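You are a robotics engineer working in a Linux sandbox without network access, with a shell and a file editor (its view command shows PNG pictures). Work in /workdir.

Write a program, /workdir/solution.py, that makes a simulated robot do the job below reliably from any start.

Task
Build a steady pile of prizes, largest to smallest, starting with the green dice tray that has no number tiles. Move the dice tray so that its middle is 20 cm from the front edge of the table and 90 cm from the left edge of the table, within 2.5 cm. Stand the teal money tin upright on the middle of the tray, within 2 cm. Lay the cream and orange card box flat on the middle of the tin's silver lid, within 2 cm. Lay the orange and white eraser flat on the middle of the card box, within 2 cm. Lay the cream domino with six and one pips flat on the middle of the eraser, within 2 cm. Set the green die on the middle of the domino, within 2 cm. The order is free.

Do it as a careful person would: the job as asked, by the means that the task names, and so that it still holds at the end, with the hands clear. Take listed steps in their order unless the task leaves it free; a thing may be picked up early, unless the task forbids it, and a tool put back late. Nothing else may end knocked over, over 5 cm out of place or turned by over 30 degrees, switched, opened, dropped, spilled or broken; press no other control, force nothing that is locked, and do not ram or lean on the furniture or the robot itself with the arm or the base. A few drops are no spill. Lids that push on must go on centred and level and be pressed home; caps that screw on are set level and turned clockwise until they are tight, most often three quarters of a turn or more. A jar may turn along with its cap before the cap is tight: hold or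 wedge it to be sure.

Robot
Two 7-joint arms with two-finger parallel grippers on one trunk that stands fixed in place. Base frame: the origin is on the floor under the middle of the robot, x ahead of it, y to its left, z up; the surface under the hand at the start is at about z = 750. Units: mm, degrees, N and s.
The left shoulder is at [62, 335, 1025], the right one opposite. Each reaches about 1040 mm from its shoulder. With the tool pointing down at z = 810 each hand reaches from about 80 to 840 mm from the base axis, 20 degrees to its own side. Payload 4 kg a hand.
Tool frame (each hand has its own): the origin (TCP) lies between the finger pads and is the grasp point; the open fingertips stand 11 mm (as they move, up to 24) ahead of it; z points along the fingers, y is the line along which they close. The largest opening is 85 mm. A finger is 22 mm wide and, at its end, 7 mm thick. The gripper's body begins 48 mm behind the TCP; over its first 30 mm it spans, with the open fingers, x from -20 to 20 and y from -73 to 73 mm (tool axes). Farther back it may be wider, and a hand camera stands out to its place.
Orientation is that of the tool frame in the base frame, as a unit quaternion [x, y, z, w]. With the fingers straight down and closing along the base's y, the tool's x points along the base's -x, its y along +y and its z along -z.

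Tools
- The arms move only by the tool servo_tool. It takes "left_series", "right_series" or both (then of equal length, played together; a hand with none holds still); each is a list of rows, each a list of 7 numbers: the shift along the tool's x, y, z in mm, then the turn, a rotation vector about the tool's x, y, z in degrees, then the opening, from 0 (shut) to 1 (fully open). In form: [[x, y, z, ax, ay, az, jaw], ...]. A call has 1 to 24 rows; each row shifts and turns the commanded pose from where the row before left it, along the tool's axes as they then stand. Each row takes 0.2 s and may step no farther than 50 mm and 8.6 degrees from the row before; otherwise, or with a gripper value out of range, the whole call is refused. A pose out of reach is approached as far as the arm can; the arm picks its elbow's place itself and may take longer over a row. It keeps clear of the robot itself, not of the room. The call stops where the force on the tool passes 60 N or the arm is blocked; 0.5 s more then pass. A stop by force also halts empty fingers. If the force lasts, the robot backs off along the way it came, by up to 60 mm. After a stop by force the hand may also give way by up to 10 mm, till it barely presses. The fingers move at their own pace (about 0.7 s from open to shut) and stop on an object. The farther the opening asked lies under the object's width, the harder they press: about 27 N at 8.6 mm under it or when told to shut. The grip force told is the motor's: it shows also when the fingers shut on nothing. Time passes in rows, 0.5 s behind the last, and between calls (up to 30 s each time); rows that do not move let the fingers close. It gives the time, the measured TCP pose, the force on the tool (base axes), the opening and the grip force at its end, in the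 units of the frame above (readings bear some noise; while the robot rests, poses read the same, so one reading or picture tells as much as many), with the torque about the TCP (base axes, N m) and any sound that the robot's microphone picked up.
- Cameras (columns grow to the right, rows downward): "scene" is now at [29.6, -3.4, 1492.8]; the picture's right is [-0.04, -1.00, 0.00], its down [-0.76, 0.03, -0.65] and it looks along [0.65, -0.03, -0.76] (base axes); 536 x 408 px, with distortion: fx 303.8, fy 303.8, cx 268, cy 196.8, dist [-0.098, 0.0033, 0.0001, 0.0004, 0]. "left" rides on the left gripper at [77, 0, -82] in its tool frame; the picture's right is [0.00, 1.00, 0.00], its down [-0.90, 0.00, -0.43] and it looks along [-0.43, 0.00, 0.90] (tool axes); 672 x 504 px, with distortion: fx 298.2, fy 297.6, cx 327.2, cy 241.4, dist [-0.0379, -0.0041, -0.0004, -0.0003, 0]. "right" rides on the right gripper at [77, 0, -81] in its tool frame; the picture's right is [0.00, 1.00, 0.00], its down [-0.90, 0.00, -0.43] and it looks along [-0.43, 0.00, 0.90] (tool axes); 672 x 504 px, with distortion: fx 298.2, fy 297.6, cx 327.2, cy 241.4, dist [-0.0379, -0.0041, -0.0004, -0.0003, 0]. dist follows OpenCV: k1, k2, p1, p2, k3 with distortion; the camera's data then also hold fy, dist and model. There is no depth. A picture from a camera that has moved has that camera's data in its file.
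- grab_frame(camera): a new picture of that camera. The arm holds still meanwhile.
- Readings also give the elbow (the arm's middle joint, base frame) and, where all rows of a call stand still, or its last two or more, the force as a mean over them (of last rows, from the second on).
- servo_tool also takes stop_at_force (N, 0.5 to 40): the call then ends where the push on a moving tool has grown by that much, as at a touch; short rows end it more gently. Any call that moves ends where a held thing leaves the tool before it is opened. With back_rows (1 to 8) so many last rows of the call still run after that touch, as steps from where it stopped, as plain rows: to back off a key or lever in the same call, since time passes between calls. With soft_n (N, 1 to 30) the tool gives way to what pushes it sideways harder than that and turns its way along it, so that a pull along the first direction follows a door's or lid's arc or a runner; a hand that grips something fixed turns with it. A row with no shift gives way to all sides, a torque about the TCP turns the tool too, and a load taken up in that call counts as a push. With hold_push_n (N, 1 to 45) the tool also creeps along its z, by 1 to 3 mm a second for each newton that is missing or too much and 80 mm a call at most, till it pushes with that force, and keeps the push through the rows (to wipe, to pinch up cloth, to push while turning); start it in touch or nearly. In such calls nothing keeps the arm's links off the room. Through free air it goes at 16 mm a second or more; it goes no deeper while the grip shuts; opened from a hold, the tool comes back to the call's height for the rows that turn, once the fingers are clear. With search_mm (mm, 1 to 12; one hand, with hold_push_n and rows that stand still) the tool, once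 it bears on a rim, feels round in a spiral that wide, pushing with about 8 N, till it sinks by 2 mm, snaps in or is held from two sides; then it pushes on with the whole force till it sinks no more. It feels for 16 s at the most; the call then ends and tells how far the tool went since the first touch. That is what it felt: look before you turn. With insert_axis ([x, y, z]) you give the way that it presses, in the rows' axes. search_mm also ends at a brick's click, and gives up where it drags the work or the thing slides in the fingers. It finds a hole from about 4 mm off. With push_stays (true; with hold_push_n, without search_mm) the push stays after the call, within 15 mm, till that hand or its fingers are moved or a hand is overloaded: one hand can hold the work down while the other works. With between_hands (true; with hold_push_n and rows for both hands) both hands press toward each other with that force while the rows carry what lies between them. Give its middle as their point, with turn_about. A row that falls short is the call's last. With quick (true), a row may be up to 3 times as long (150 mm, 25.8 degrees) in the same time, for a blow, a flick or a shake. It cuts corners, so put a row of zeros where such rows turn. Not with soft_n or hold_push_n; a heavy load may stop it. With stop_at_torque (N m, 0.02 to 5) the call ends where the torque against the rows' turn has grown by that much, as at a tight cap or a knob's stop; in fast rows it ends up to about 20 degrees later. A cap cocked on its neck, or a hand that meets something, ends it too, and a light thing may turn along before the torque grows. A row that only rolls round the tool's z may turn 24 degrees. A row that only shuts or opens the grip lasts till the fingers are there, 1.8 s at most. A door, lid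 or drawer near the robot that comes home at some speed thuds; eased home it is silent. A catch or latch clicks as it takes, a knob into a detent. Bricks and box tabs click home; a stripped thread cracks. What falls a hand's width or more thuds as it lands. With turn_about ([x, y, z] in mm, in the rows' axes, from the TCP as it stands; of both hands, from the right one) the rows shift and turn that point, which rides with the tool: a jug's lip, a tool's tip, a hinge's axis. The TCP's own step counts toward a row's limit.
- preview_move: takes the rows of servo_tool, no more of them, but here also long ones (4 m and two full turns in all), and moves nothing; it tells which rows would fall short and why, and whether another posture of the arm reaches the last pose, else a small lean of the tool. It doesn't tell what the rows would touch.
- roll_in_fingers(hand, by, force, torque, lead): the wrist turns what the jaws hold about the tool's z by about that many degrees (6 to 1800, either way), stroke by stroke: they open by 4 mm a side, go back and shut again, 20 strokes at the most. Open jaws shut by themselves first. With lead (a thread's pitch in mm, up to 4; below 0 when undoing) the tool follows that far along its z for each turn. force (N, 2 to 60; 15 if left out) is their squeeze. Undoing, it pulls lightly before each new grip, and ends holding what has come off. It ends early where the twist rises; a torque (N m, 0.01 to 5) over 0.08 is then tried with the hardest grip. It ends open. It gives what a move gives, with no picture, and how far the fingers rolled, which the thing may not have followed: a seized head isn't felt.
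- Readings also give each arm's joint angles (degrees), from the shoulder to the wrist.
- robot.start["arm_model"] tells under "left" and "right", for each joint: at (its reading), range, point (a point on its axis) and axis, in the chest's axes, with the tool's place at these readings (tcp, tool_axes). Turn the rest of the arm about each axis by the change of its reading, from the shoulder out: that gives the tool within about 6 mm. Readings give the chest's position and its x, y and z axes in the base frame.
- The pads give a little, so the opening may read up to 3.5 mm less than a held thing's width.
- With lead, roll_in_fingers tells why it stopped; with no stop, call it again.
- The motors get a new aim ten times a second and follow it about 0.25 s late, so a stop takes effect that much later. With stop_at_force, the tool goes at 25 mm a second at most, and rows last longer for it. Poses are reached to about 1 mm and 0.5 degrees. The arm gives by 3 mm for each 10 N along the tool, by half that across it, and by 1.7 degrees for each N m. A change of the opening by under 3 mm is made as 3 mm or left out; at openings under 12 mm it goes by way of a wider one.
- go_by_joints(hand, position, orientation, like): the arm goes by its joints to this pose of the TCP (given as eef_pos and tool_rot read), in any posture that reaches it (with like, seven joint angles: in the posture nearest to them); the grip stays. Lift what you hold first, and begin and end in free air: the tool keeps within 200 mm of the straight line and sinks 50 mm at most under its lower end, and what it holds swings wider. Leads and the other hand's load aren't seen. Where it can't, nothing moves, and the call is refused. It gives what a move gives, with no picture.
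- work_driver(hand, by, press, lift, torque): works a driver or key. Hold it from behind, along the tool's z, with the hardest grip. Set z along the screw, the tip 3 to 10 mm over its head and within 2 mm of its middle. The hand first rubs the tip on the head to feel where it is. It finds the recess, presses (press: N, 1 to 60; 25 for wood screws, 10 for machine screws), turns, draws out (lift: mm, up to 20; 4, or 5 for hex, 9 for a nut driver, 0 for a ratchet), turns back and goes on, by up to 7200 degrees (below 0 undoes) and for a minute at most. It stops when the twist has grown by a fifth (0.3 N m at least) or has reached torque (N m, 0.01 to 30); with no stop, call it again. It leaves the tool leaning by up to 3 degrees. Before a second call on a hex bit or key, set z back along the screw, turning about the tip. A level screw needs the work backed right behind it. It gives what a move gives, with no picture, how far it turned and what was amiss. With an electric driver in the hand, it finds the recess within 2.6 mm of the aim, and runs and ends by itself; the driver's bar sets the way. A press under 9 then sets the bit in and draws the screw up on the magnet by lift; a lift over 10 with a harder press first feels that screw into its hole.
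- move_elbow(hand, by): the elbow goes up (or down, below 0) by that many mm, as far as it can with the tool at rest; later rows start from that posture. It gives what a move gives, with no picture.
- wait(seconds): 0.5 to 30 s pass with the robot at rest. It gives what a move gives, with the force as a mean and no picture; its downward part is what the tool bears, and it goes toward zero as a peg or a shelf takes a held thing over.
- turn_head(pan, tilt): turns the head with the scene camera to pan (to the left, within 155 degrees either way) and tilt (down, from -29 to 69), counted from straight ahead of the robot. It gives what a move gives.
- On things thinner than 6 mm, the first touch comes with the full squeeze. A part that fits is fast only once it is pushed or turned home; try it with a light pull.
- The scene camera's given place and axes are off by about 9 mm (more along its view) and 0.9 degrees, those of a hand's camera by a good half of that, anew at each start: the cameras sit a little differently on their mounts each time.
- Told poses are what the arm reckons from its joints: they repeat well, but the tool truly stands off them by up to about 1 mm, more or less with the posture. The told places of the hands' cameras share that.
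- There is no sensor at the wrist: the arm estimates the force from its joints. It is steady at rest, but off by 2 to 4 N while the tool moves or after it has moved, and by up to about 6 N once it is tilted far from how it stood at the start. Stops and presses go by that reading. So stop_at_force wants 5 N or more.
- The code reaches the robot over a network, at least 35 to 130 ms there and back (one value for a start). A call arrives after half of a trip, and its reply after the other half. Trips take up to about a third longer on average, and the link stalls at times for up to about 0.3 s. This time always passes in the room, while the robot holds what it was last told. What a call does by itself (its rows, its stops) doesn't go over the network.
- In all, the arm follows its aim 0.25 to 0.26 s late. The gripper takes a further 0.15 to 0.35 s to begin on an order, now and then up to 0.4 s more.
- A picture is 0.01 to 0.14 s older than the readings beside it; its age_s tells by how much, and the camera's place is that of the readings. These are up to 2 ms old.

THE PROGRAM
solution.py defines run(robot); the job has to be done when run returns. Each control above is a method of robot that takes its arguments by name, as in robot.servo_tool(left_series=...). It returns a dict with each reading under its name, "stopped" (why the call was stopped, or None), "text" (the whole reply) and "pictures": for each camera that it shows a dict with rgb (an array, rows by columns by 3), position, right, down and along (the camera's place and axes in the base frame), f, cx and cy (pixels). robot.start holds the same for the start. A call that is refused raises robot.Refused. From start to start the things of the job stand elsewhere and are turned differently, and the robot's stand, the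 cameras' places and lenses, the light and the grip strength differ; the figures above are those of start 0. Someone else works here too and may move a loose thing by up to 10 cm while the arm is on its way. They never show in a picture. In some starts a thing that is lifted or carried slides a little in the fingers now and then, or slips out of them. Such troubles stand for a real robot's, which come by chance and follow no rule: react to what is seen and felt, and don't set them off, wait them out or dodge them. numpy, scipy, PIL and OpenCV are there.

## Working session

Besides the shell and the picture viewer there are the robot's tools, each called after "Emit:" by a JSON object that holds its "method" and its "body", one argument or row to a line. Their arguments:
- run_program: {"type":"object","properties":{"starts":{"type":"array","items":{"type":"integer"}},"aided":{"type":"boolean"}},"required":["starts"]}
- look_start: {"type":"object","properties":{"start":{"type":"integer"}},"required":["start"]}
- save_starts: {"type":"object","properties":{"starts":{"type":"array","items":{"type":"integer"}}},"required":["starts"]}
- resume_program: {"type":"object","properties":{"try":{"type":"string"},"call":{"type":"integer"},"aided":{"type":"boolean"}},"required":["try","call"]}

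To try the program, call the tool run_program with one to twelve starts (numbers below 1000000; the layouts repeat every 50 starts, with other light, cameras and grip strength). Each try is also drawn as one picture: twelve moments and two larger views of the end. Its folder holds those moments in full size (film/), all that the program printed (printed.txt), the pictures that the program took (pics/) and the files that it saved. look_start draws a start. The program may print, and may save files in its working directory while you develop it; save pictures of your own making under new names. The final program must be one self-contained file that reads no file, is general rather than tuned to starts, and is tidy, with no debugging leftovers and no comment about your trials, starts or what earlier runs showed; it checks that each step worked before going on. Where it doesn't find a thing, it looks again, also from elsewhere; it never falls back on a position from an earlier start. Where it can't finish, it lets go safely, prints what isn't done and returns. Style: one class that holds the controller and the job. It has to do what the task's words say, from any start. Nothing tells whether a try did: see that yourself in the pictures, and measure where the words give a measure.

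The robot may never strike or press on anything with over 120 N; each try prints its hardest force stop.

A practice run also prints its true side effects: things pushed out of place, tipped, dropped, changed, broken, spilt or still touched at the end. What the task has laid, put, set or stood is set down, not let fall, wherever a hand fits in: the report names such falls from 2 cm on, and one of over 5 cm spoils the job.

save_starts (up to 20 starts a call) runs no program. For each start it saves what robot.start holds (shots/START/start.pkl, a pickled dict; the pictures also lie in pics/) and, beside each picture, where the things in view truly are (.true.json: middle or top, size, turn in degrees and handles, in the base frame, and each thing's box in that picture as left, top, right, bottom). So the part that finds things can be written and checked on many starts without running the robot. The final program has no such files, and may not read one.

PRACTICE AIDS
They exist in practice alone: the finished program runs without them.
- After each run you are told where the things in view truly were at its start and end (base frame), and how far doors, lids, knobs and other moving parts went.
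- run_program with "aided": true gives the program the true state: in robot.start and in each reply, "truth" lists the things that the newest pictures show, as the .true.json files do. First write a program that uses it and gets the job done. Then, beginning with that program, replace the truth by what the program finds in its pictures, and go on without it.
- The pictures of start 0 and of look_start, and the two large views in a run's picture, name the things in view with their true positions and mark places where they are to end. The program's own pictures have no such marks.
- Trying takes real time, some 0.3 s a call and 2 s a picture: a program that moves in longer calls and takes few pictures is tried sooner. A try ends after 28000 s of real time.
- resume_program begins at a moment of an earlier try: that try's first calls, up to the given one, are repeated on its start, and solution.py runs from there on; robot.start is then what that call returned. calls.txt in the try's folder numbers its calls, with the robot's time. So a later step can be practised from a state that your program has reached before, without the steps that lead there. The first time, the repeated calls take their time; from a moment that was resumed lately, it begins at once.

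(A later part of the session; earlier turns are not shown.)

```bash
cd /workdir && ls . dev runs && cat mk.sh lg.sh && sed -n 1,420p dev/main.py
```

```text
.:
cal.py
chk.py
col.py
dev
fing.py
fm.py
hm.py
lg.sh
mk.sh
mont.py
mounts.pkl
o0.txt
o1.txt
pics
runs
shots
slips.py
solution.py
start0
t1.py
t2.py
t3.py
t4.py
t5.py
t6.py
t7.py
t8.py
tab.py
tops.py
v

dev:
aided.py
base.py
data.py
exp1.py
m0.py
main.py
quiet.py
vis0.py
wrap.py

runs:
002_start1
004_start0
005_start0
006_start1
006_start2
006_start3
006_start4
006_start5
006_start6
006_start7
006_start8
007_start2
007_start3
007_start6
008_start10
008_start11
008_start12
008_start13
008_start14
008_start15
008_start16
008_start17
008_start18
008_start19
008_start20
008_start9
009_start101
010_start14
010_start16
010_start17
010_start20
010_start22
010_start23
010_start3
010_start9
cat dev/main.py dev/wrap.py > solution.py
# usage: lg.sh run from-pattern to-pattern
sed -n "/$2/,/$3/p" runs/$1/log.txt | sed -e 's/cmd call //' -e 's/namespace//' -e 's/array//g' -e 's/  */ /g' -e 's/stopped in row/st/' -e 's/the force on the tool changed.*/touch/' | cut -c1-${4:-170}
"""Piles up the prizes: dice tray, money tin, card box, eraser, domino and green die.

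The hand cameras survey the table, which gives their own mounting errors, the table's edges
and a height map of all that stands on it. Each prize is then found by matching a drawing of
its top face, taken with a grasp that keeps clear of its neighbours, set down by touch and
checked from above. Units are mm, degrees and N; places are in the base frame.
"""
import itertools
from types import SimpleNamespace

import cv2
import numpy as np
from scipy import fft
from scipy.optimize import least_squares
from scipy.spatial.transform import Rotation, Slerp

# The job and the table.
TABLE_Z = 750.0
FROM_FRONT, FROM_LEFT = 200.0, 900.0
EDGE_ROUNDING = 4.0     # seen from above, the padded edge ends this far inside the true one
ATTEMPTS = 8            # for each prize

# The robot.
SIDE = {"left": 1, "right": -1}
SHOULDER = np.array([62.0, 335.0, 1025.0])
WRIST_TO_TCP = 309.0
EASY_REACH = 695.0      # from shoulder to wrist
CAMERA = np.array([77.0, 0.0, -82.0])
FULL_GAP = 85.0
TRAVEL_Z = 1000.0       # an empty hand crosses the table above this height
HOVER = 60.0            # over a grasp
CARRY_CLEARANCE = 18.0
# Poses of the left hand as x, y, z, yaw and tilt; the right hand's are their mirror images.
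PARK = (400, 480, 1100, 0, 10)
SURVEY = ((450, 700, 1090, 30, 15), (330, 400, 1090, 10, 10), (700, 470, 1060, 25, 35),
          (720, 130, 1060, -25, 35), (540, 270, 1090, 0, 20), (380, 120, 1080, -35, 10))
SURVEY_SHIFTS = ((0, 0, 0), (-70, 60, 20), (30, -70, 0))

# The height map.
MAP_MIDDLE, MAP_HALF, MAP_CELL = np.array([700.0, 0.0]), (240, 440), 2.5
MAP_LEVELS = (0, 5, 10, 15, 21, 28, 36, 46, 60, 80, 100, 130, 170, 220, 280)

LEATHER, FELT, WOOD, SILVER = (95, 50, 48), (42, 100, 62), (205, 155, 90), (150, 145, 135)
CREAM, ORANGE, RUST, INK = (235, 237, 225), (250, 145, 60), (190, 110, 70), (45, 55, 50)

# The prizes from the bottom up, each in its own axes.
#   size      along x, y and z
#   deck      height and colour of the surface that bears the next prize
#   face      the top face as patches (x, y, size x, size y, colour); None is left out of matching
#   inner     size of the part of the face that is also matched without the outline
#   symmetry  the turn after which the face looks the same
#   grain     mm a pixel for searching
#   sure      least match score that counts as found
#   grips     (x, y, yaw of the tool, width, height of the fingertips over the prize's foot)
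#   squeeze   how far under its width the fingers are sent
#   within    how far off its place it may lie before it is set again
PRIZES = (
    dict(name="dice tray", size=(190, 240, 38), deck=(6, FELT),
         face=[(0, 0, 190, 240, WOOD), (0, 0, 174, 224, None), (0, 0, 140, 190, FELT)],
         inner=(190, 240), symmetry=180, grain=4.0, sure=0.66,
         grips=[(0, 115, 0, 8, 9), (0, -115, 0, 8, 9), (90, 0, 90, 8, 9), (-90, 0, 90, 8, 9)],
         squeeze=8, within=12),
    dict(name="money tin", size=(75, 105, 90), deck=(90, SILVER),
         face=[(0, 0, 75, 105, SILVER), (0, 0, 3.5, 30, INK)],
         inner=(20, 50), symmetry=180, grain=2.5, sure=0.48,
         grips=[(0, 0, 90, 75, 42)],
         squeeze=17, within=9),
    dict(name="card box", size=(92, 68, 20), deck=(20, CREAM),
         face=[(-52, 0, 12, 60, CREAM), (0, 0, 92, 68, CREAM), (33, 0, 17, 68, RUST),
               (-33.5, 0, 5, 68, RUST), (-23, 0, 3, 44, (160, 170, 165)), (-41, 0, 3, 14, INK),
               (3, 0, 10, 10, (210, 160, 130))]
         + [(3 + 13 * np.cos(a), 13 * np.sin(a), 4.5, 4.5, INK) for a in np.radians(range(0, 360, 30))],
         inner=(86, 62), symmetry=360, grain=2.5, sure=0.58,
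         grips=[(0, 0, 0, 68, 2), (12, 0, 0, 68, 2), (-12, 0, 0, 68, 2)],
         squeeze=4.5, within=8),
    dict(name="eraser", size=(22, 62, 12), deck=(12, CREAM),
         face=[(0, 0, 22, 62, CREAM), (0, 10, 22, 37, ORANGE), (0, 11, 4, 28, (200, 105, 50))],
         inner=(18, 58), symmetry=360, grain=2.0, sure=0.66,
         grips=[(0, 0, 0, 62, 2), (0, 0, 90, 22, 2), (0, 10, 90, 22, 2), (0, -10, 90, 22, 2)],
         squeeze=10, within=7),
    dict(name="domino", size=(24, 48, 8), deck=(8, CREAM),
         face=[(0, 0, 24, 48, CREAM), (0, 0, 20, 1, (130, 130, 120)), (0, -12, 3.2, 3.2, INK)]
         + [(x, y, 3.2, 3.2, INK) for x in (-5.7, 0, 5.7) for y in (6.3, 17.7)],
         inner=(20, 44), symmetry=360, grain=1.5, sure=0.48,
         grips=[(0, 0, 0, 48, 2), (0, 0, 90, 24, 2), (0, 8, 90, 24, 2), (0, -8, 90, 24, 2)],
         squeeze=10, within=5),
    dict(name="green die", size=(16, 16, 16), deck=(16, CREAM),
         face=[(0, 0, 16, 16, (55, 135, 65)), (0, 0, 11, 11, (100, 165, 105))],
         inner=None, symmetry=90, grain=1.5, sure=0.5,
         grips=[(0, 0, 0, 16, 2), (0, 0, 90, 16, 2)],
         squeeze=10, within=5),
)


class PileBuilder:
    """The controller and the job. A pose is (position, axes); a place is [x, y, foot z, yaw]."""

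    def __init__(self, robot):
        self.robot = robot
        self.state = dict(robot.start)
        self.gap = {hand: min(FULL_GAP, self.state[f"{hand}_finger_gap"]) for hand in SIDE}
        self.parked = set()
        self.mounts = {}
        self.survey_views = []
        self.heights = np.full([2 * n + 1 for n in MAP_HALF], TABLE_Z + MAP_LEVELS[-1], np.float32)
        self.goal = None
        self.prizes = [SimpleNamespace(**spec, place=None, attempts=0, bad_grasps=[]) for spec in PRIZES]
        self.pile = []

    # ---------------------------------------------------------------- geometry

    @staticmethod
    def wrap(angle, period=360.0):
        return (angle + period / 2) % period - period / 2

    @staticmethod
    def turn(yaw):
        return Rotation.from_euler("z", yaw, degrees=True).as_matrix()

    @staticmethod
    def tool_axes(yaw, tilt):
        """Fingers down with the camera on the far side, tipped forward by tilt, then turned by yaw."""
        return Rotation.from_euler("ZY", [yaw, -tilt], degrees=True).as_matrix() @ np.diag([1.0, -1.0, -1.0])

    @staticmethod
    def fingertip(gap):
        """How far the fingertips stand ahead of the TCP; they swing on links as they close."""
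        link = 57.15
        return 11 + np.sqrt(link ** 2 - (gap / 2 - 5.5) ** 2) - np.sqrt(link ** 2 - (FULL_GAP / 2 - 5.5) ** 2)

    @staticmethod
    def wrist_from_shoulder(hand, pose):
        return pose[0] - WRIST_TO_TCP * pose[1][:, 2] - SHOULDER * [1, SIDE[hand], 1]

    def overreach(self, hand, pose):
        distance = np.linalg.norm(self.wrist_from_shoulder(hand, pose))
        return max(0.0, distance - EASY_REACH, 330 - distance)

    @staticmethod
    def raised(pose, by):
        return pose[0] + [0, 0, by], pose[1]

    def finger_sections(self, gap):
        """Cuts through one finger and its links: tool z, half the size in x, inner y, outer y."""
        tip, pad = self.fingertip(gap), gap / 2
        return np.array([(tip, 11, pad, pad + 7), (tip - 33, 11, pad, pad + 8), (tip - 42, 14, pad, pad + 22),
                         (tip - 58, 20, max(pad - 8, 0), pad + 31), (-78, 20, 0, 66)])

    def hand_points(self, gap):
        """Points all over the fingers, the wrist and the camera, in tool axes."""
        cuts = np.vstack([self.finger_sections(gap), [(-100, 38, 0, 45), (-160, 42, 0, 42), (-310, 50, 0, 50)]])
        cuts = np.vstack([np.linspace(a, b, 6, endpoint=False) for a, b in zip(cuts, cuts[1:])])
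        points = [(x * half, side * y, z) for z, half, inner, outer in cuts for x in (-1, -0.5, 0, 0.5, 1)
                  for y in np.linspace(inner, outer, 3) for side in (-1, 1)]
        return np.vstack([points, CAMERA + list(itertools.product((-20, 0, 22), (-25, 0, 25), (-25, 15)))])

    def foot_points(self, prize, place):
        xs, ys = (np.linspace(-size / 2, size / 2, size // 10 + 2) for size in prize.size[:2])
        return place[:3] + np.array(list(itertools.product(xs, ys, [0]))) @ self.turn(place[3]).T

    # ---------------------------------------------------------------- motion

    def pose(self, hand):
        return (np.array(self.state[f"{hand}_eef_pos"], float),
                Rotation.from_quat(self.state[f"{hand}_tool_rot"]).as_matrix())

    def command(self, control, **arguments):
        """Runs one control and keeps its readings. Returns why it was stopped, or None."""
        try:
            reply = control(**arguments)
        except self.robot.Refused as refusal:
            return f"refused: {refusal}"
        self.state.update(reply)
        return reply["stopped"]

    def series(self, hand, poses):
        """The servo rows that lead from the present pose through the given ones."""
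        chain = [self.pose(hand), *poses]
        rows = [[*(axes.T @ (goal - start)), *Rotation.from_matrix(axes.T @ goal_axes).as_rotvec(degrees=True),
                 self.gap[hand] / FULL_GAP] for (start, axes), (goal, goal_axes) in zip(chain, chain[1:])]
        return {f"{hand}_series": np.array(rows).tolist()}

    def glide(self, hand, *poses, step=35.0):
        """Moves through the poses, easing in and out. Tells whether the hand got to the last one."""
        chain = [self.pose(hand), *poses]
        points = np.array([position for position, _ in chain])
        turns = Rotation.from_matrix([axes for _, axes in chain])
        effort = np.maximum(np.linalg.norm(np.diff(points, axis=0), axis=1) / step,
                            np.degrees((turns[:-1].inv() * turns[1:]).magnitude()) / 7)
        marks = np.r_[0, np.cumsum(effort + 1e-6)]
        calls = int(np.ceil(1.5 * marks[-1] / 24))
        rows = int(np.ceil(1.5 * marks[-1] / calls))
        share = np.arange(1, rows + 1) / rows
        for call in range(calls):
            at = (call + share ** 2 * (3 - 2 * share)) / calls * marks[-1]
            leg = zip(np.column_stack([np.interp(at, marks, column) for column in points.T]),
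                      Slerp(marks, turns)(at).as_matrix())
            if self.command(self.robot.servo_tool, **self.series(hand, leg)):
                return False
        return np.linalg.norm(self.pose(hand)[0] - points[-1]) < 5

    def feel(self, hand, pose, step, force):
        """Creeps to the pose until the hand touches something. Returns why it was stopped, or None."""
        start = self.pose(hand)[0]
        rows = int(np.clip(np.ceil(np.linalg.norm(pose[0] - start) / step), 1, 24))
        leg = [(position, pose[1]) for position in np.linspace(start, pose[0], rows + 1)[1:]]
        return self.command(self.robot.servo_tool, **self.series(hand, leg), stop_at_force=force)

    def set_gap(self, hand, gap):
        self.gap[hand] = float(np.clip(gap, 0, FULL_GAP))
        self.command(self.robot.servo_tool, **{f"{hand}_series": [[0, 0, 0, 0, 0, 0, self.gap[hand] / FULL_GAP]]})

    def can_follow(self, hand, poses):
        try:
            return f"{hand} hand would fall short" not in self.robot.preview_move(**self.series(hand, poses))
        except self.robot.Refused:
            return False

    @staticmethod
    def backed_off(pose):
        """The pose drawn back along the fingers to the height for travel."""
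        position, axes = pose
        back = -axes[:, 2] + [0, 0, 0.2]
        return position + back * max(0.0, TRAVEL_Z - position[2]) / back[2], axes

    def travel(self, hand, pose):
        """Takes the empty hand up, across in a posture that leaves every joint room, and down to the pose."""
        self.parked.discard(hand)
        if self.pose(hand)[0][2] < TRAVEL_Z - 10:
            self.glide(hand, self.backed_off(self.pose(hand)), step=45)
        position, axes = above = self.backed_off(pose)
        wrist = self.wrist_from_shoulder(hand, above)
        bearing = np.degrees(np.arctan2(wrist[1], wrist[0]))
        yaw = np.degrees(np.arctan2(axes[0, 1], -axes[1, 1]))
        tilt = np.degrees(np.arcsin(axes[2, 0]))
        mirror = -SIDE[hand]
        posture = np.array([mirror * bearing - 22, 35, -28, 80, 12, 70 - tilt, mirror * self.wrap(yaw - bearing) - 8])
        stop = self.command(self.robot.go_by_joints, hand=hand, position=position.tolist(),
                            orientation=Rotation.from_matrix(axes).as_quat().tolist(), like=posture.tolist())
        if stop and not self.glide(hand, above):
            return False
        return pose[0][2] >= TRAVEL_Z or self.glide(hand, pose, step=45)

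    def station(self, hand, x, y, z, yaw, tilt):
        return np.array([x, y * SIDE[hand], z], float), self.tool_axes(yaw * SIDE[hand], tilt)

    def park(self, hand):
        if hand not in self.parked and self.travel(hand, self.station(hand, *PARK)):
            self.parked.add(hand)

    def make_room_for(self, hand):
        self.park("left" if hand == "right" else "right")

    # ---------------------------------------------------------------- pictures

    def photo(self, hand):
        self.command(self.robot.wait, seconds=0.5)
        picture = self.robot.grab_frame(camera=hand)["pictures"][hand]
        lens = np.array([[picture["f"], 0, picture["cx"]],
                         [0, picture.get("fy", picture["f"]), picture["cy"]], [0, 0, 1]])
        told_axes = np.column_stack([picture["right"], picture["down"], picture["along"]])
        view = SimpleNamespace(
            rgb=cv2.undistort(picture["rgb"], lens, np.array(picture.get("dist", [0] * 5), float)), lens=lens,
            told=(np.array(picture["position"], float), Rotation.from_matrix(told_axes).as_matrix()),
            tool=self.pose(hand), gap=min(FULL_GAP, self.state[f"{hand}_finger_gap"]))
        self.aim(view, self.mounts.get(hand, np.zeros(6)))
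        self.mask_fingers(view, 3 if hand in self.mounts else 30)
        return view

    @staticmethod
    def aim(view, mount):
        """Places the view's camera: as told, then shifted and turned by the error of its mount."""
        view.origin = view.told[0] + view.told[1] @ mount[:3]
        view.axes = view.told[1] @ Rotation.from_rotvec(mount[3:], degrees=True).as_matrix()

    @staticmethod
    def project(view, points):
        seen = (points - view.origin) @ view.axes @ view.lens.T
        return seen[..., :2] / np.maximum(seen[..., 2:], 3.0)

    @staticmethod
    def unproject(view, pixels, z):
        rays = np.column_stack([pixels, np.ones(len(pixels))]) @ np.linalg.inv(view.lens).T @ view.axes.T
        return view.origin + rays * (z - view.origin[2]) / rays[:, 2:]

    def mask_fingers(self, view, margin):
        """Marks the pixels that the hand itself leaves clear."""
        cuts = self.finger_sections(view.gap)
        parts = [[(x * half, side * y, z) for z, half, *span in pair for x in (-1, 1) for y in span]
                 for pair in zip(cuts, cuts[1:]) for side in (-1, 1)]
        parts.append(list(itertools.product((-20, 20), (-40, 40), (-52, -78))))
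        clear = np.zeros(view.rgb.shape[:2], np.uint8)
        clear[2:-2, 2:-2] = 255
        for part in parts:
            outline = cv2.convexHull(self.project(view, view.tool[0] + np.array(part) @ view.tool[1].T).astype(np.int32))
            cv2.fillConvexPoly(clear, outline, 0)
            cv2.polylines(clear, [outline], True, 0, 2 * margin)
        view.clear = clear

    @staticmethod
    def plan_view(view, image, middle, half, cell, z, yaw=0.0):
        """The image as seen from straight above on the plane at z: rows run along x, columns along y."""
        cos, sin = np.cos(np.radians(yaw)), np.sin(np.radians(yaw))
        row, column = cell * np.array([cos, sin, 0]), cell * np.array([-sin, cos, 0])
        corner = np.array([middle[0], middle[1], z]) - half[0] * row - half[1] * column
        warp = view.lens @ view.axes.T @ np.column_stack([column, row, corner - view.origin])
        return cv2.warpPerspective(image, warp, (2 * half[1] + 1, 2 * half[0] + 1),
                                   flags=cv2.INTER_LINEAR | cv2.WARP_INVERSE_MAP)

    @staticmethod
    def shades(rgb):
        """Brightness, redness and blueness on a log scale, where a change of light only shifts them."""
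        level = np.log(rgb.astype(np.float32) + 20)
        return np.dstack([level.mean(axis=2) - 4.7, level[..., 0] - level[..., 1], level[..., 2] - level[..., 1]])

    def calibrate(self, views):
        """Finds the camera's mount error that makes the table top look the same from all views."""
        half, cell, patch = (275, 550), 2.0, 16
        mount = np.zeros(6)
        for reach in (12, 5):
            maps = []
            for view in views:
                self.aim(view, mount)
                shades = self.shades(self.plan_view(view, cv2.GaussianBlur(view.rgb, (0, 0), 0.7),
                                                    MAP_MIDDLE, half, cell, TABLE_Z))
                shades = shades[..., :2] * np.float32([1, 2])
                texture = cv2.GaussianBlur(shades, (0, 0), 1) - cv2.GaussianBlur(shades, (0, 0), 5)
                clear = self.plan_view(view, view.clear, MAP_MIDDLE, half, cell, TABLE_Z)
                whole = cv2.erode(clear, np.ones((2 * patch + 9, 2 * patch + 9), np.uint8), borderValue=0) > 250
                maps.append((view, np.clip(texture, -0.1, 0.1), whole))
            pairs = []
            for (one, texture, whole), (other, other_texture, other_whole) in itertools.combinations(maps, 2):
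                cells = np.argwhere((whole & other_whole)[2 * patch:-2 * patch:patch, 2 * patch:-2 * patch:patch])
                links = [self.track(texture, other_texture, spot, patch, reach) for spot in (cells + 2) * patch]
                links = np.array([link for link in links if link is not None]).reshape(-1, 2, 2)
                points = np.dstack([MAP_MIDDLE + (links - half) * cell, np.full((len(links), 2), TABLE_Z)])
                pairs.append((one, self.project(one, points[:, 0]), other, self.project(other, points[:, 1])))
            for scale in (4, 1):
                mount = least_squares(self.misfit, mount, loss="cauchy", f_scale=scale, args=(views, pairs)).x
        agreeing = np.abs(self.misfit(mount, views, pairs)) < 1.5
        return mount if agreeing.sum() > 200 else None

    @staticmethod
    def track(image, other, spot, patch, reach):
        """A spot of one image and the spot of the other that looks like it, or None."""
        def around(source, radius):
            return source[spot[0] - radius:spot[0] + radius + 1, spot[1] - radius:spot[1] + radius + 1]

        scores = cv2.matchTemplate(around(other, patch + reach), around(image, patch), cv2.TM_CCOEFF_NORMED)
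        i, j = np.unravel_index(scores.argmax(), scores.shape)
        if scores[i, j] < 0.5 or min(i, j) == 0 or max(i, j) == 2 * reach:
            return None
        fine = [0.5 * (a - c) / (a + c - 2 * b - 1e-6) for a, b, c in (scores[i - 1:i + 2, j], scores[i, j - 1:j + 2])]
        return spot, spot + [i - reach, j - reach] + fine

    def misfit(self, mount, views, pairs):
        for view in views:
            self.aim(view, mount)
        gaps = [(self.unproject(one, pixels, TABLE_Z) - self.unproject(other, other_pixels, TABLE_Z))[:, :2].ravel()
                for one, pixels, other, other_pixels in pairs]
        return np.concatenate([*gaps, mount / [5, 5, 5, 0.5, 0.5, 0.5]])

    # ---------------------------------------------------------------- the table

    def survey(self, shift):
        """Photographs the whole table with both hands and brings the height map up to date."""
        self.survey_views = []
        for hand in ("right", "left"):
            self.make_room_for(hand)
            self.set_gap(hand, FULL_GAP)
            views = [self.photo(hand) for station in SURVEY
                     if self.travel(hand, self.station(hand, *np.add(station, [*shift, 0, 0])))]
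            if hand not in self.mounts:
                mount = self.calibrate(views)
                if mount is None:
                    continue
                self.mounts[hand] = mount
            for view in views:
                self.aim(view, self.mounts[hand])
                self.mask_fingers(view, 4)
                self.carve(view)
            self.survey_views += views

    def find_edge(self, middle, half, yaws):
        """The straight edge where the leather begins, going along yaw: a point on it and that yaw, or None."""
        cell, band, best = 2.0, 5, (0.5, None)
        redness = [np.where(view.clear > 0, self.shades(view.rgb)[..., 1], -9) + 9 for view in self.survey_views]
        for yaw in yaws:
            red = np.max([self.plan_view(view, image, middle, half, cell, TABLE_Z, yaw)
                          for view, image in zip(self.survey_views, redness)], axis=0) - 9
            seen = (red > -2).sum(axis=1)
            profile = np.clip((red - 0.1) / 0.15, 0, 1).sum(axis=1) / np.maximum(seen, 1)
            rise = np.convolve(profile, np.repeat([1 / band, -1 / band], band), "valid")
            rise *= seen[:len(rise)] > half[1] / 2
            if rise.max() > best[0]:
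                inward = (rise.argmax() + band - 0.5 - half[0]) * cell - EDGE_ROUNDING
                best = rise.max(), (middle + self.turn(yaw)[:2, 0] * inward, yaw)
        return best[1]

    def find_goal(self):
        """The tray's place, measured from the table's front and left edges, or None."""
        front = self.find_edge(np.array([350.0, 0.0]), (150, 350), np.arange(-15, 15.1, 1))
        front = front and self.find_edge(front[0], (30, 400), front[1] + np.arange(-1, 1.1, 0.25))
        if front is None:
            return None
        point, yaw = front
        inward, leftward = self.turn(yaw)[:2, :2].T
        left = self.find_edge(point + FROM_FRONT * inward + FROM_LEFT * leftward, (150, 90), [yaw - 90])
        if left is None:
            return None
        self.heights[(self.map_points() - point) @ inward < 20] = TABLE_Z
        return np.array([*(left[0] - FROM_LEFT * leftward), TABLE_Z, yaw])

    # ---------------------------------------------------------------- the height map

    @staticmethod
    def map_points():
        return MAP_MIDDLE + MAP_CELL * np.moveaxis(np.mgrid[-MAP_HALF[0]:MAP_HALF[0] + 1,
                                                            -MAP_HALF[1]:MAP_HALF[1] + 1], 0, 2)
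```

```bash
cd /workdir && sed -n 420,900p dev/main.py; cat dev/wrap.py
```

```text
    def carve(self, view):
        """Lowers the height map wherever the view sees through to bare leather."""
        light, red, blue = np.moveaxis(self.shades(cv2.GaussianBlur(view.rgb, (0, 0), 1)), 2, 0)
        reddish = (red > 0.15) & (view.clear > 0)
        if reddish.mean() < 0.02:
            return
        coarse = np.clip(light[::4, ::4] * 80 + 150, 0, 255).astype(np.uint8)
        around = (cv2.resize(cv2.medianBlur(coarse, 51), light.shape[::-1]) - 150.0) / 80
        bare = (reddish & (red > 0.5 * np.median(red[reddish])) & (light < around + 0.35)
                & (np.abs(blue - np.median(blue[reddish])) < 0.18))
        bare = cv2.morphologyEx(bare.astype(np.uint8) * 255, cv2.MORPH_OPEN, np.ones((7, 7), np.uint8))
        for z in TABLE_Z + np.array(MAP_LEVELS):
            if z < view.origin[2] - 80:
                free = self.plan_view(view, bare, MAP_MIDDLE, MAP_HALF, MAP_CELL, z) > 200
                self.heights[free & (self.heights > z)] = z

    def paint(self, heights, prize, place, z, grow):
        """Sets the map to z over the prize's footprint, widened by grow."""
        corners = (np.array(prize.size[:2]) / 2 + grow) * [(1, 1), (1, -1), (-1, -1), (-1, 1)]
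        cells = (place[:2] + corners @ self.turn(place[3])[:2, :2].T - MAP_MIDDLE) / MAP_CELL + MAP_HALF
        cv2.fillConvexPoly(heights, np.round(cells[:, ::-1]).astype(np.int32), float(z))

    def obstacles(self, moving):
        """The height map without the prize that is to be moved and with the others where last seen."""
        heights = self.heights.copy()
        self.paint(heights, moving, moving.place, TABLE_Z, 5)
        for prize in self.prizes:
            if prize is not moving and prize.place is not None:
                shape = np.zeros_like(heights)
                self.paint(shape, prize, prize.place, prize.place[2] + prize.size[2], 0)
                self.paint(shape, prize, prize.place, prize.place[2] + prize.deck[0], -9)
                heights = np.maximum(heights, shape)
        return heights

    @staticmethod
    def sunk(heights, points):
        """How deep each point lies in the height map; below zero it is clear."""
        cells = np.round((points[:, :2] - MAP_MIDDLE) / MAP_CELL + MAP_HALF).astype(int)
        return heights[tuple(np.clip(cells, 0, np.array(heights.shape) - 1).T)] - points[:, 2]

    # ---------------------------------------------------------------- finding the prizes

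    @staticmethod
    def drawing(prize, ground, cell):
        """The top face on its ground, four pixels a mm: colour, window with outline, inner window."""
        length, width = prize.size[:2]
        rim = np.clip(min(length, width) / 4, 5, 12)
        half = int(4 * (np.hypot(length, width) / 2 + rim + 6))
        colour = np.full((2 * half + 1, 2 * half + 1, 3), ground, np.float32)
        counts, outer, inner = (np.full(colour.shape[:2], value, np.float32) for value in (1, 0, 0))

        def patch(x, y, size_x, size_y):
            return tuple(slice(round(half + 4 * at - 2 * size), round(half + 4 * at + 2 * size) + 1)
                         for at, size in ((x, size_x), (y, size_y)))

        for *box, paint in prize.face:
            counts[patch(*box)] = paint is not None
            if paint is not None:
                colour[patch(*box)] = paint
        outer[patch(0, 0, length + 2 * rim, width + 2 * rim)] = 1
        if prize.inner:
            inner[patch(0, 0, *prize.inner)] = 1
        return np.dstack([cv2.GaussianBlur(colour, (0, 0), max(2.4, 2 * cell)), outer * counts, inner * counts])

    def match(self, prize, view, middle, radius, level, cell, yaws, count=1):
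        """The best (score, place) pairs for the prize resting on a level (height, colour) near middle."""
        drawing = self.drawing(prize, level[1], cell)
        z = level[0] + prize.size[2]
        reach = (np.broadcast_to(radius, 2) / cell).astype(int)
        half = int(len(drawing) / 8 / cell)
        blur = max(0.3, 0.4 * cell * view.lens[0, 0] / (view.origin[2] - z))
        gain = np.float32([0.6, 1, 1])
        picture = self.plan_view(view, cv2.GaussianBlur(view.rgb, (0, 0), blur), middle, reach + half, cell, z)
        clear = self.plan_view(view, view.clear, middle, reach + half, cell, z) > 250
        shape = [fft.next_fast_len(size, True) for size in clear.shape]

        def spectra(rgb, window):
            shades = np.moveaxis(self.shades(rgb) * gain, 2, 0)
            return fft.rfft2(np.array([window, *(shades * window), (shades ** 2).sum(axis=0) * window]), shape)

        seen = spectra(picture, clear.astype(np.float32))
        scores = []
        for yaw in yaws:
            warp = cv2.getRotationMatrix2D((0, 0), -yaw, 4 * cell)
            warp[:, 2] = len(drawing) // 2 - warp[:, :2] @ [half, half]
            turned = cv2.warpAffine(drawing, warp, (2 * half + 1, 2 * half + 1),
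                                    flags=cv2.INTER_NEAREST | cv2.WARP_INVERSE_MAP, borderMode=cv2.BORDER_REPLICATE)
            windows = [(turned[..., 3], 2.0), (turned[..., 4], 0.0)][:2 if prize.inner else 1]
            scores.append(np.mean([self.correlate(seen, spectra(turned[..., :3], window), shape, reach, hue_weight)
                                   for window, hue_weight in windows], axis=0))
        scores, found = np.array(scores), []
        apart = int(0.6 * max(prize.size[:2]) / cell)
        for _ in range(count):
            k, i, j = np.unravel_index(scores.argmax(), scores.shape)
            found.append((scores[k, i, j], np.array([*(middle[:2] + ([i, j] - reach) * cell), level[0], yaws[k]])))
            scores[:, max(0, i - apart):i + apart + 1, max(0, j - apart):j + apart + 1] = -1
        return found

    @staticmethod
    def correlate(seen, drawn, shape, reach, hue_weight):
        """Normalised correlation of two windowed images at all shifts, from their spectra.

        Faint contrast, a wrong mean hue and a largely hidden window each lower the score.
        """
        drawn = drawn.conj()
        products = np.concatenate([seen * drawn[0], seen[0] * drawn[1:], [(seen[1:4] * drawn[1:4]).sum(axis=0)]])
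        sums = fft.irfft2(products, shape)[:, :2 * reach[0] + 1, :2 * reach[1] + 1]
        area, seen_sum, drawn_sum = np.maximum(sums[0], 1), sums[1:4], sums[5:8]
        seen_spread = sums[4] - (seen_sum ** 2).sum(axis=0) / area
        drawn_spread = sums[8] - (drawn_sum ** 2).sum(axis=0) / area
        shared = sums[9] - (seen_sum * drawn_sum).sum(axis=0) / area
        seen_spread += 0.05 * drawn_spread + hue_weight * ((seen_sum - drawn_sum)[1:] ** 2).sum(axis=0) / area
        visible = np.clip((area / drawn[0, 0, 0].real - 0.3) / 0.3, 0, 1)
        return visible * shared / np.sqrt(np.maximum(seen_spread * drawn_spread, 1e-3))

    def levels(self):
        """Height and colour of each surface that a prize may rest on."""
        return [(TABLE_Z, LEATHER)] + [(prize.place[2] + prize.deck[0], prize.deck[1]) for prize in self.pile]

    def level_under(self, point):
        inside = [np.all(np.abs((point[:2] - prize.place[:2]) @ self.turn(prize.place[3])[:2, :2])
                         < np.array(prize.size[:2]) / 2 + 2) for prize in self.pile]
        return [level for level, bears in zip(self.levels(), [True, *inside]) if bears][-1]

    def spot(self, prize, view, near, radius, levels):
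        """The prize's exact place near a point of the view, or None."""
        best = (prize.sure, None)
        for level in levels:
            (_, place), = self.match(prize, view, near, radius, level, prize.grain, np.arange(0, prize.symmetry, 10))
            (score, place), = self.match(prize, view, place, 2 * prize.grain, level, prize.grain / 3,
                                         place[3] + np.arange(-8, 8.1, 1))
            if score > best[0] and level == self.level_under(place):
                best = score, place
        return best[1]

    def candidates(self, prize):
        """The likeliest places of the prize in the latest survey."""
        level = self.levels()[0]
        found = [hit for view in self.survey_views
                 for hit in self.match(prize, view, self.unproject(view, [view.lens[:2, 2] - [0, 40]], TABLE_Z)[0],
                                       (260, 340), level, prize.grain, np.arange(0, prize.symmetry, 15), count=2)]
        places = []
        for score, place in sorted(found, key=lambda hit: -hit[0]):
            if score > 0.6 * prize.sure and all(np.linalg.norm(place[:2] - other[:2]) > 60 for other in places):
                places.append(place)
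        return places[:3]

    def inspect(self, point, heading=0.0):
        """A close view of the point from as nearly above it as a hand can get, or None."""
        options = []
        for hand, tilt in itertools.product(SIDE, range(15, 61, 5)):
            bearing = np.degrees(np.arctan2(point[1] - SHOULDER[1] * SIDE[hand], point[0] - SHOULDER[0]))
            yaw = heading + (bearing if tilt > 20 else 0)
            axes = self.tool_axes(yaw, tilt)
            pose = point - 300 * self.tool_axes(yaw, tilt - 15)[:, 2] - axes @ CAMERA, axes
            cost = tilt + 3 * self.overreach(hand, pose) + 0.1 * abs(bearing) + 10 * (hand in self.parked)
            options.append((cost, hand, pose))
        _, hand, pose = min(options, key=lambda option: option[0])
        self.make_room_for(hand)
        if self.gap[hand] < FULL_GAP:
            self.set_gap(hand, FULL_GAP)
        if not self.travel(hand, self.raised(pose, max(0.0, TABLE_Z + 170 - pose[0][2]))):
            return None
        view = self.photo(hand)
        self.carve(view)
        return view

    def look_at(self, prize, guess, heading=0.0):
        """Looks for the prize around a guessed place and notes where it is. Tells whether it was there."""
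        view = self.inspect(guess[:3] + [0, 0, prize.size[2]], heading)
        close = self.pile and np.linalg.norm(guess[:2] - self.goal[:2]) < 300
        place = view and self.spot(prize, view, guess, 140, self.levels()[:None if close else 1])
        if place is None:
            return False
        prize.place = place
        return True

    def locate(self, prize):
        """Finds the prize: where it was last seen, from several sides, or else anywhere on the table."""
        last, prize.place = prize.place, None
        if last is not None and any(self.look_at(prize, last, heading) for heading in (0, 50, -50)):
            return True
        for shift in SURVEY_SHIFTS:
            if last is not None or any(shift):
                self.survey(shift)
            if any(self.look_at(prize, guess) for guess in self.candidates(prize)):
                return True
        return False

    # ---------------------------------------------------------------- grasping

    def grasp_pose(self, prize, place, grasp):
        """The tool's pose that has the middle of the pads' contact on the grip point."""
        x, y, _, width, low = grasp.grip
        axes = self.tool_axes(place[3] + grasp.yaw, grasp.tilt)
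        pad = np.array(list(itertools.product(np.linspace(-11, 11, 12), [0],
                                              self.fingertip(width) - np.arange(0, 38, 2)))) @ axes.T
        height = low - pad[:, 2].min()
        contact = pad[pad[:, 2] + height < prize.size[2]].mean(axis=0)
        return place[:3] + self.turn(place[3]) @ [x, y, 0] + [-contact[0], -contact[1], height], axes

    def plan_grasp(self, prize, target):
        """The grasp that best keeps clear of everything and within reach, here and at the target."""
        heights = self.obstacles(prize)
        near = cv2.dilate(heights, np.ones((5, 5), np.uint8))
        options = []
        for grip, spare in itertools.product(prize.grips, (24, 14, 8)):
            gap = min(FULL_GAP, grip[3] + spare)
            points = self.hand_points(gap)
            tilts = range(0, 66, 5) if prize.size[2] < 30 else (0, 10, 20)
            for flip, tilt in itertools.product((0, 180), tilts):
                grasp = SimpleNamespace(grip=grip, yaw=grip[2] + flip, tilt=tilt, gap=gap)
                period = min(prize.symmetry, 180)
                offset = self.wrap(prize.place[3] - target[3], period)
                grasp.target = np.array([*target[:3], prize.place[3] - offset])
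                ends = [(place, self.grasp_pose(prize, place, grasp)) for place in (prize.place, grasp.target)]
                cost = tilt + (24 - spare) + 0.5 * min(np.hypot(*grip[:2]), 20)
                for _, (position, axes) in ends:
                    body = position + points @ axes.T
                    cost += 4 * np.clip(self.sunk(heights, body), 0, 4).sum() ** 0.8
                    cost += np.clip(self.sunk(near, body), 0, 4).sum() ** 0.8
                for hand in SIDE:
                    if (hand, grasp.yaw, tilt // 15) in prize.bad_grasps:
                        continue
                    strain = 0.0
                    for place, pose in ends:
                        wrist = self.wrist_from_shoulder(hand, pose)
                        twist = abs(self.wrap(place[3] + grasp.yaw - np.degrees(np.arctan2(wrist[1], wrist[0]))))
                        reach = max(self.overreach(hand, pose), self.overreach(hand, self.raised(pose, HOVER)))
                        strain += 3 * reach + 2 * reach ** 2 / 10 + 0.1 * twist + 3 * max(0, twist - 125)
                        strain += 0.02 * np.linalg.norm(wrist)
                    options.append((cost + strain, hand, grasp))
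        if not options:
            return None
        _, grasp_hand, grasp = min(options, key=lambda option: option[0])
        grasp.hand = grasp_hand
        return grasp

    def holding(self, prize, grasp):
        width = grasp.grip[3]
        return max(width - 5, width - prize.squeeze + 1.2) < self.state[f"{grasp.hand}_finger_gap"] < width + 6

    def release(self, grasp):
        """Opens the fingers just clear of the prize and draws them straight up."""
        self.set_gap(grasp.hand, grasp.gap)
        self.glide(grasp.hand, self.raised(self.pose(grasp.hand), HOVER), step=15)

    def pick(self, prize, grasp):
        """Brings the fingers round the prize, looking at it on the way, and closes them on it."""
        hand = grasp.hand
        self.make_room_for(hand)
        self.set_gap(hand, FULL_GAP)
        pose, goal = (self.grasp_pose(prize, place, grasp) for place in (prize.place, grasp.target))
        above = prize.size[2] - grasp.grip[4] + 12
        if not (self.travel(hand, self.raised(pose, above + HOVER - 20))
                and self.can_follow(hand, [pose, self.raised(pose, HOVER), self.raised(goal, HOVER), goal])):
            prize.bad_grasps.append((hand, grasp.yaw, grasp.tilt // 15))
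            return False
        if not self.still_there(prize, grasp, 15):
            return False
        self.set_gap(hand, grasp.gap)
        for height, step, leeway in ((above, 5.0, 12), (0.0, 2.5, 5)):
            pose = self.raised(self.grasp_pose(prize, prize.place, grasp), height)
            self.feel(hand, pose, step, force=8)
            blocked = np.linalg.norm(self.pose(hand)[0] - pose[0]) > 3.5
            if not self.still_there(prize, grasp, leeway):
                break
            if blocked:
                prize.bad_grasps.append((hand, grasp.yaw, grasp.tilt // 15))
                break
        else:
            self.set_gap(hand, grasp.grip[3] - prize.squeeze)
            if self.holding(prize, grasp):
                return True
        self.release(grasp)
        return False

    def still_there(self, prize, grasp, leeway):
        """Checks in the grasping hand's picture that the prize lies as expected, and refines its place."""
        if max(prize.size) > 150:
            return True
        view = self.photo(grasp.hand)
        close = self.pose(grasp.hand)[0][2] < prize.place[2] + prize.size[2] + 20
        place = self.spot(prize, view, prize.place, 110, [self.level_under(prize.place)])
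        if place is None:
            return close
        turned = self.wrap(place[3] - prize.place[3], min(prize.symmetry, 180))
        if np.linalg.norm(place[:2] - prize.place[:2]) > leeway + max(prize.size) / 40 or abs(turned) > 15:
            prize.place = place
            return False
        if not close:
            prize.place = np.array([*place[:3], prize.place[3] + turned])
        return True

    # ---------------------------------------------------------------- carrying and placing

    def carry(self, prize, grasp, start, end, heights):
        """Carries the held prize from one place to just over another, no higher than the way needs."""
        hand = grasp.hand
        heights = cv2.dilate(heights, np.ones((13, 13), np.uint8))
        distance = np.linalg.norm(end[:2] - start[:2])
        places = np.linspace(start, end, int(distance / 10) + 2)
        places[:, 2] = 0
        points = self.hand_points(grasp.grip[3])
        poses = [self.grasp_pose(prize, place, grasp) for place in places]
        needed = np.array([self.sunk(heights, np.vstack([position + points @ axes.T, self.foot_points(prize, place)])).max()
                           for place, (position, axes) in zip(places, poses)])
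        needed = np.maximum(needed, min(start[2], end[2]))
        needed[0] = max(needed[0], self.pose(hand)[0][2] - poses[0][0][2] - CARRY_CLEARANCE, start[2])
        needed[-1] = max(needed[-1], end[2])
        along = np.linspace(0, distance, len(places))
        ramped = (needed - 2 * np.abs(along[:, None] - along)).max(axis=1)
        arch = np.minimum(np.maximum.accumulate(ramped), np.maximum.accumulate(ramped[::-1])[::-1])
        path = [self.raised(pose, z + CARRY_CLEARANCE) for pose, z in zip(poses, arch)]
        return (self.glide(hand, path[0], step=12) and self.holding(prize, grasp)
                and self.glide(hand, *path[1:], step=28) and self.holding(prize, grasp))

    def set_down(self, prize, grasp, place):
        """Lowers the held prize until it bears on what is under it. Tells whether it does."""
        hand = grasp.hand
        pose = self.grasp_pose(prize, place, grasp)
        if self.pose(hand)[0][2] > pose[0][2] + 24:
            self.feel(hand, self.raised(pose, 18), step=5, force=8)
        early = None
        for _ in range(3):
            if not self.feel(hand, self.raised(pose, -9), step=1.2, force=5) or not self.holding(prize, grasp):
                return False
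            height = self.pose(hand)[0][2] - pose[0][2]
            if height < 3.5 or (early is not None and abs(height - early) < 2):
                return height < 20
            early = height
            self.glide(hand, self.raised(self.pose(hand), 3), step=2)
        return False

    def transfer(self, prize, grasp):
        """Takes the held prize to its target, or back if that fails. Tells whether it was set down there."""
        home, heights = prize.place, self.obstacles(prize)
        done = self.carry(prize, grasp, home, grasp.target, heights) and self.set_down(prize, grasp, grasp.target)
        if not done and self.holding(prize, grasp):
            prize.bad_grasps.append((grasp.hand, grasp.yaw, grasp.tilt // 15))
            if self.carry(prize, grasp, self.under_hand(prize, grasp), home, heights):
                self.set_down(prize, grasp, home)
        if self.holding(prize, grasp) and not done:
            self.feel(grasp.hand, self.grasp_pose(prize, self.under_hand(prize, grasp), grasp), step=4, force=5)
        self.paint(self.heights, prize, home, TABLE_Z, 5)
        prize.place = grasp.target if done else self.under_hand(prize, grasp)
        self.release(grasp)
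        return done

    def under_hand(self, prize, grasp):
        """The place that the prize would have if it came straight down from the hand."""
        position, axes = self.pose(grasp.hand)
        yaw = np.degrees(np.arctan2(axes[0, 1], -axes[1, 1])) - grasp.yaw
        place = np.array([0, 0, 0, prize.place[3] + self.wrap(yaw - prize.place[3])])
        place[:2] = (position - self.grasp_pose(prize, place, grasp)[0])[:2]
        place[2] = self.level_under(place)[0]
        return place

    # ---------------------------------------------------------------- the job

    def target(self):
        """The place for the next prize: the goal, or the middle of the pile's top."""
        if not self.pile:
            return self.goal
        return self.pile[-1].place + [0, 0, self.pile[-1].deck[0], 0]

    def lies_right(self, prize):
        """Whether the prize, as last seen, rests on the middle of its target."""
        off = prize.place[:3] - self.target()[:3]
        return abs(off[2]) < 1 and np.linalg.norm(off[:2]) < prize.within * (1 if prize.attempts < 4 else 1.7)

    def top_has_moved(self):
        """Looks at the top of the pile again; if that is out of place, it no longer counts as piled."""
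        top = self.pile.pop()
        if self.locate(top) and self.lies_right(top):
            self.pile.append(top)
            return False
        return True

    def build(self):
        """Piles up the prizes. Returns what kept it from finishing, or None."""
        for shift in SURVEY_SHIFTS:
            self.survey(shift)
            if len(self.mounts) == len(SIDE):
                self.goal = self.find_goal()
            if self.goal is not None:
                break
        else:
            return "the table's edges could not be measured"
        set_down, shaken = None, False
        while len(self.pile) < len(self.prizes):
            prize = self.prizes[len(self.pile)]
            if not self.locate(prize):
                return f"the {prize.name} was not found"
            if prize is set_down and self.lies_right(prize):
                self.pile.append(prize)
                set_down, shaken = None, False
                continue
            if shaken and self.pile and prize.place[2] < self.target()[2] - 1:
                shaken = False
                if self.top_has_moved():
                    continue
            prize.attempts += 1
            grasp = self.plan_grasp(prize, self.target()) if prize.attempts <= ATTEMPTS else None
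            if grasp is None:
                return f"the {prize.name} could not be set in its place"
            set_down = None
            if self.pick(prize, grasp):
                set_down = prize if self.transfer(prize, grasp) else None
                shaken = np.linalg.norm(prize.place[:2] - self.goal[:2]) < 200
        return None

    def run(self):
        trouble = self.build()
        for hand in SIDE:
            self.park(hand)
        if trouble:
            missing = ", ".join(prize.name for prize in self.prizes[len(self.pile):])
            print(f"Stopped: {trouble}. Not piled up: {missing}.")
        else:
            print("The pile is built.")


def run(robot):
    PileBuilder(robot).run()


# ======== development wrapper ========
import pickle as _pk, time as _tm, traceback as _tb
_log=open('log.txt','w')
def L(*a): print(*a,file=_log,flush=True)
np.set_printoptions(suppress=True,precision=1,linewidth=200)
TN={'money tin':'money tin lid'}
class Dev(PileBuilder):
    n=0; T={}; ev=[]
    def command(s,control,**a):
        stop=super().command(control,**a)
        nm=getattr(control,'__name__','?')
        h=a.get('hand') or ('left' if 'left_series' in a else 'right' if 'right_series' in a else None)
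        if h: L('  cmd',nm,h,len(a.get(h+'_series',[])),a.get('stop_at_force',''),np.array(s.state[h+'_eef_pos']),'F',s.state[h+'_force'],'gap',s.state[h+'_finger_gap'],s.state[h+'_gripper_force'],'q',np.round(s.state[h+'_joint angles']).astype(int),'t',s.state['clock'],stop or '')
        for k in list(s.state):
            if 'reach' in k or 'heard' in k: L('  NOTE',k,s.state[k]); s.ev.append(f'{k[:16]}:{str(s.state.pop(k))[:20]}')
        if stop and 'changed by as much' not in stop: s.ev.append('STOP '+stop[:50])
        return stop
    def photo(s,hand):
        g=s.robot.grab_frame; box={}
        class P:
            def __getattr__(_,k): return getattr(R,k)
            def grab_frame(_,**a): box['r']=g(**a); return box['r']
        R=s.robot; s.robot=P()
        try: v=super().photo(hand)
        finally: s.robot=R
        s.n+=1; v.n=s.n; v.hand=hand; v.T={t['name']:t for t in box['r'].get('truth',[]) if 'centre' in t or t['name']=='table front'}; s.T.update(v.T)
        d={k:x for k,x in vars(v).items() if k not in('rgb','clear')}; d['mount']=s.mounts.get(hand); d['pile']=[(p.name,p.place) for p in s.pile]
        d['jpg']=cv2.imencode('.jpg',v.rgb,[cv2.IMWRITE_JPEG_QUALITY,97])[1]
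        _pk.dump(d,open(f'v{s.n:03d}.pkl','wb')); return v
    def calibrate(s,V):
        m=super().calibrate(V); L('mount',V[0].hand,m); return m
    def find_goal(s):
        g=super().find_goal(); L('goal',g,s.T.get('table front',{}).get('top')); return g
    def match(s,*a,**k):
        o=super().match(*a,**k); s.last=o; return o
    def spot(s,prize,view,near,radius,levels):
        s.sc=[]; m=s.match
        def mm(*a,**k): o=m(*a,**k); s.sc.append(o[0]); return o
        s.match=mm
        try: p=super().spot(prize,view,near,radius,levels)
        finally: del s.match
        t=view.T.get(TN.get(prize.name,prize.name))
        L('spot',prize.name,'v',view.n,p,[(round(float(a),2),int(b[2])) for a,b in s.sc[1::2]],'err',None if p is None or not t else np.r_[p[:2]-t['centre'][:2],s.wrap(p[3]-t['yaw']-90,min(180,prize.symmetry))],t and (t['centre'],t['tilt']))
        if p is None: s.ev.append(f'miss {prize.name} v{view.n}')
        return p
    def candidates(s,prize):
        t=_tm.time(); c=super().candidates(prize); L('cand',prize.name,c,round(_tm.time()-t,1)); return c
    def plan_grasp(s,prize,target):
        t=_tm.time(); g=super().plan_grasp(prize,target); L('grasp',prize.name,g,round(_tm.time()-t,1))
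        np.savez_compressed(f'h{s.n:03d}.npz',h=s.obstacles(prize).astype(np.int16)); return g
    def can_follow(s,h,p):
        o=super().can_follow(h,p)
        if not o: L('cannot follow',s.robot.preview_move(**s.series(h,p))['text'][:600]); s.ev.append('nofollow')
        return o
    def pick(s,prize,g):
        o=super().pick(prize,g); L('pick',prize.name,o)
        if not o: s.ev.append('pickfail '+prize.name)
        return o
    def transfer(s,prize,g):
        o=super().transfer(prize,g); L('transfer',prize.name,o)
        if not o: s.ev.append('transferfail '+prize.name)
        return o
    def lies_right(s,prize):
        o=super().lies_right(prize); L('lies',prize.name,o,prize.place[:3]-s.target()[:3])
        if not o: s.ev.append('off '+prize.name)
        return o
def run(robot):
    d=Dev(robot)
    try: d.run()
    except Exception: L(_tb.format_exc()); print(_tb.format_exc()[-600:])
    print('; '.join(d.ev)[:700])
```

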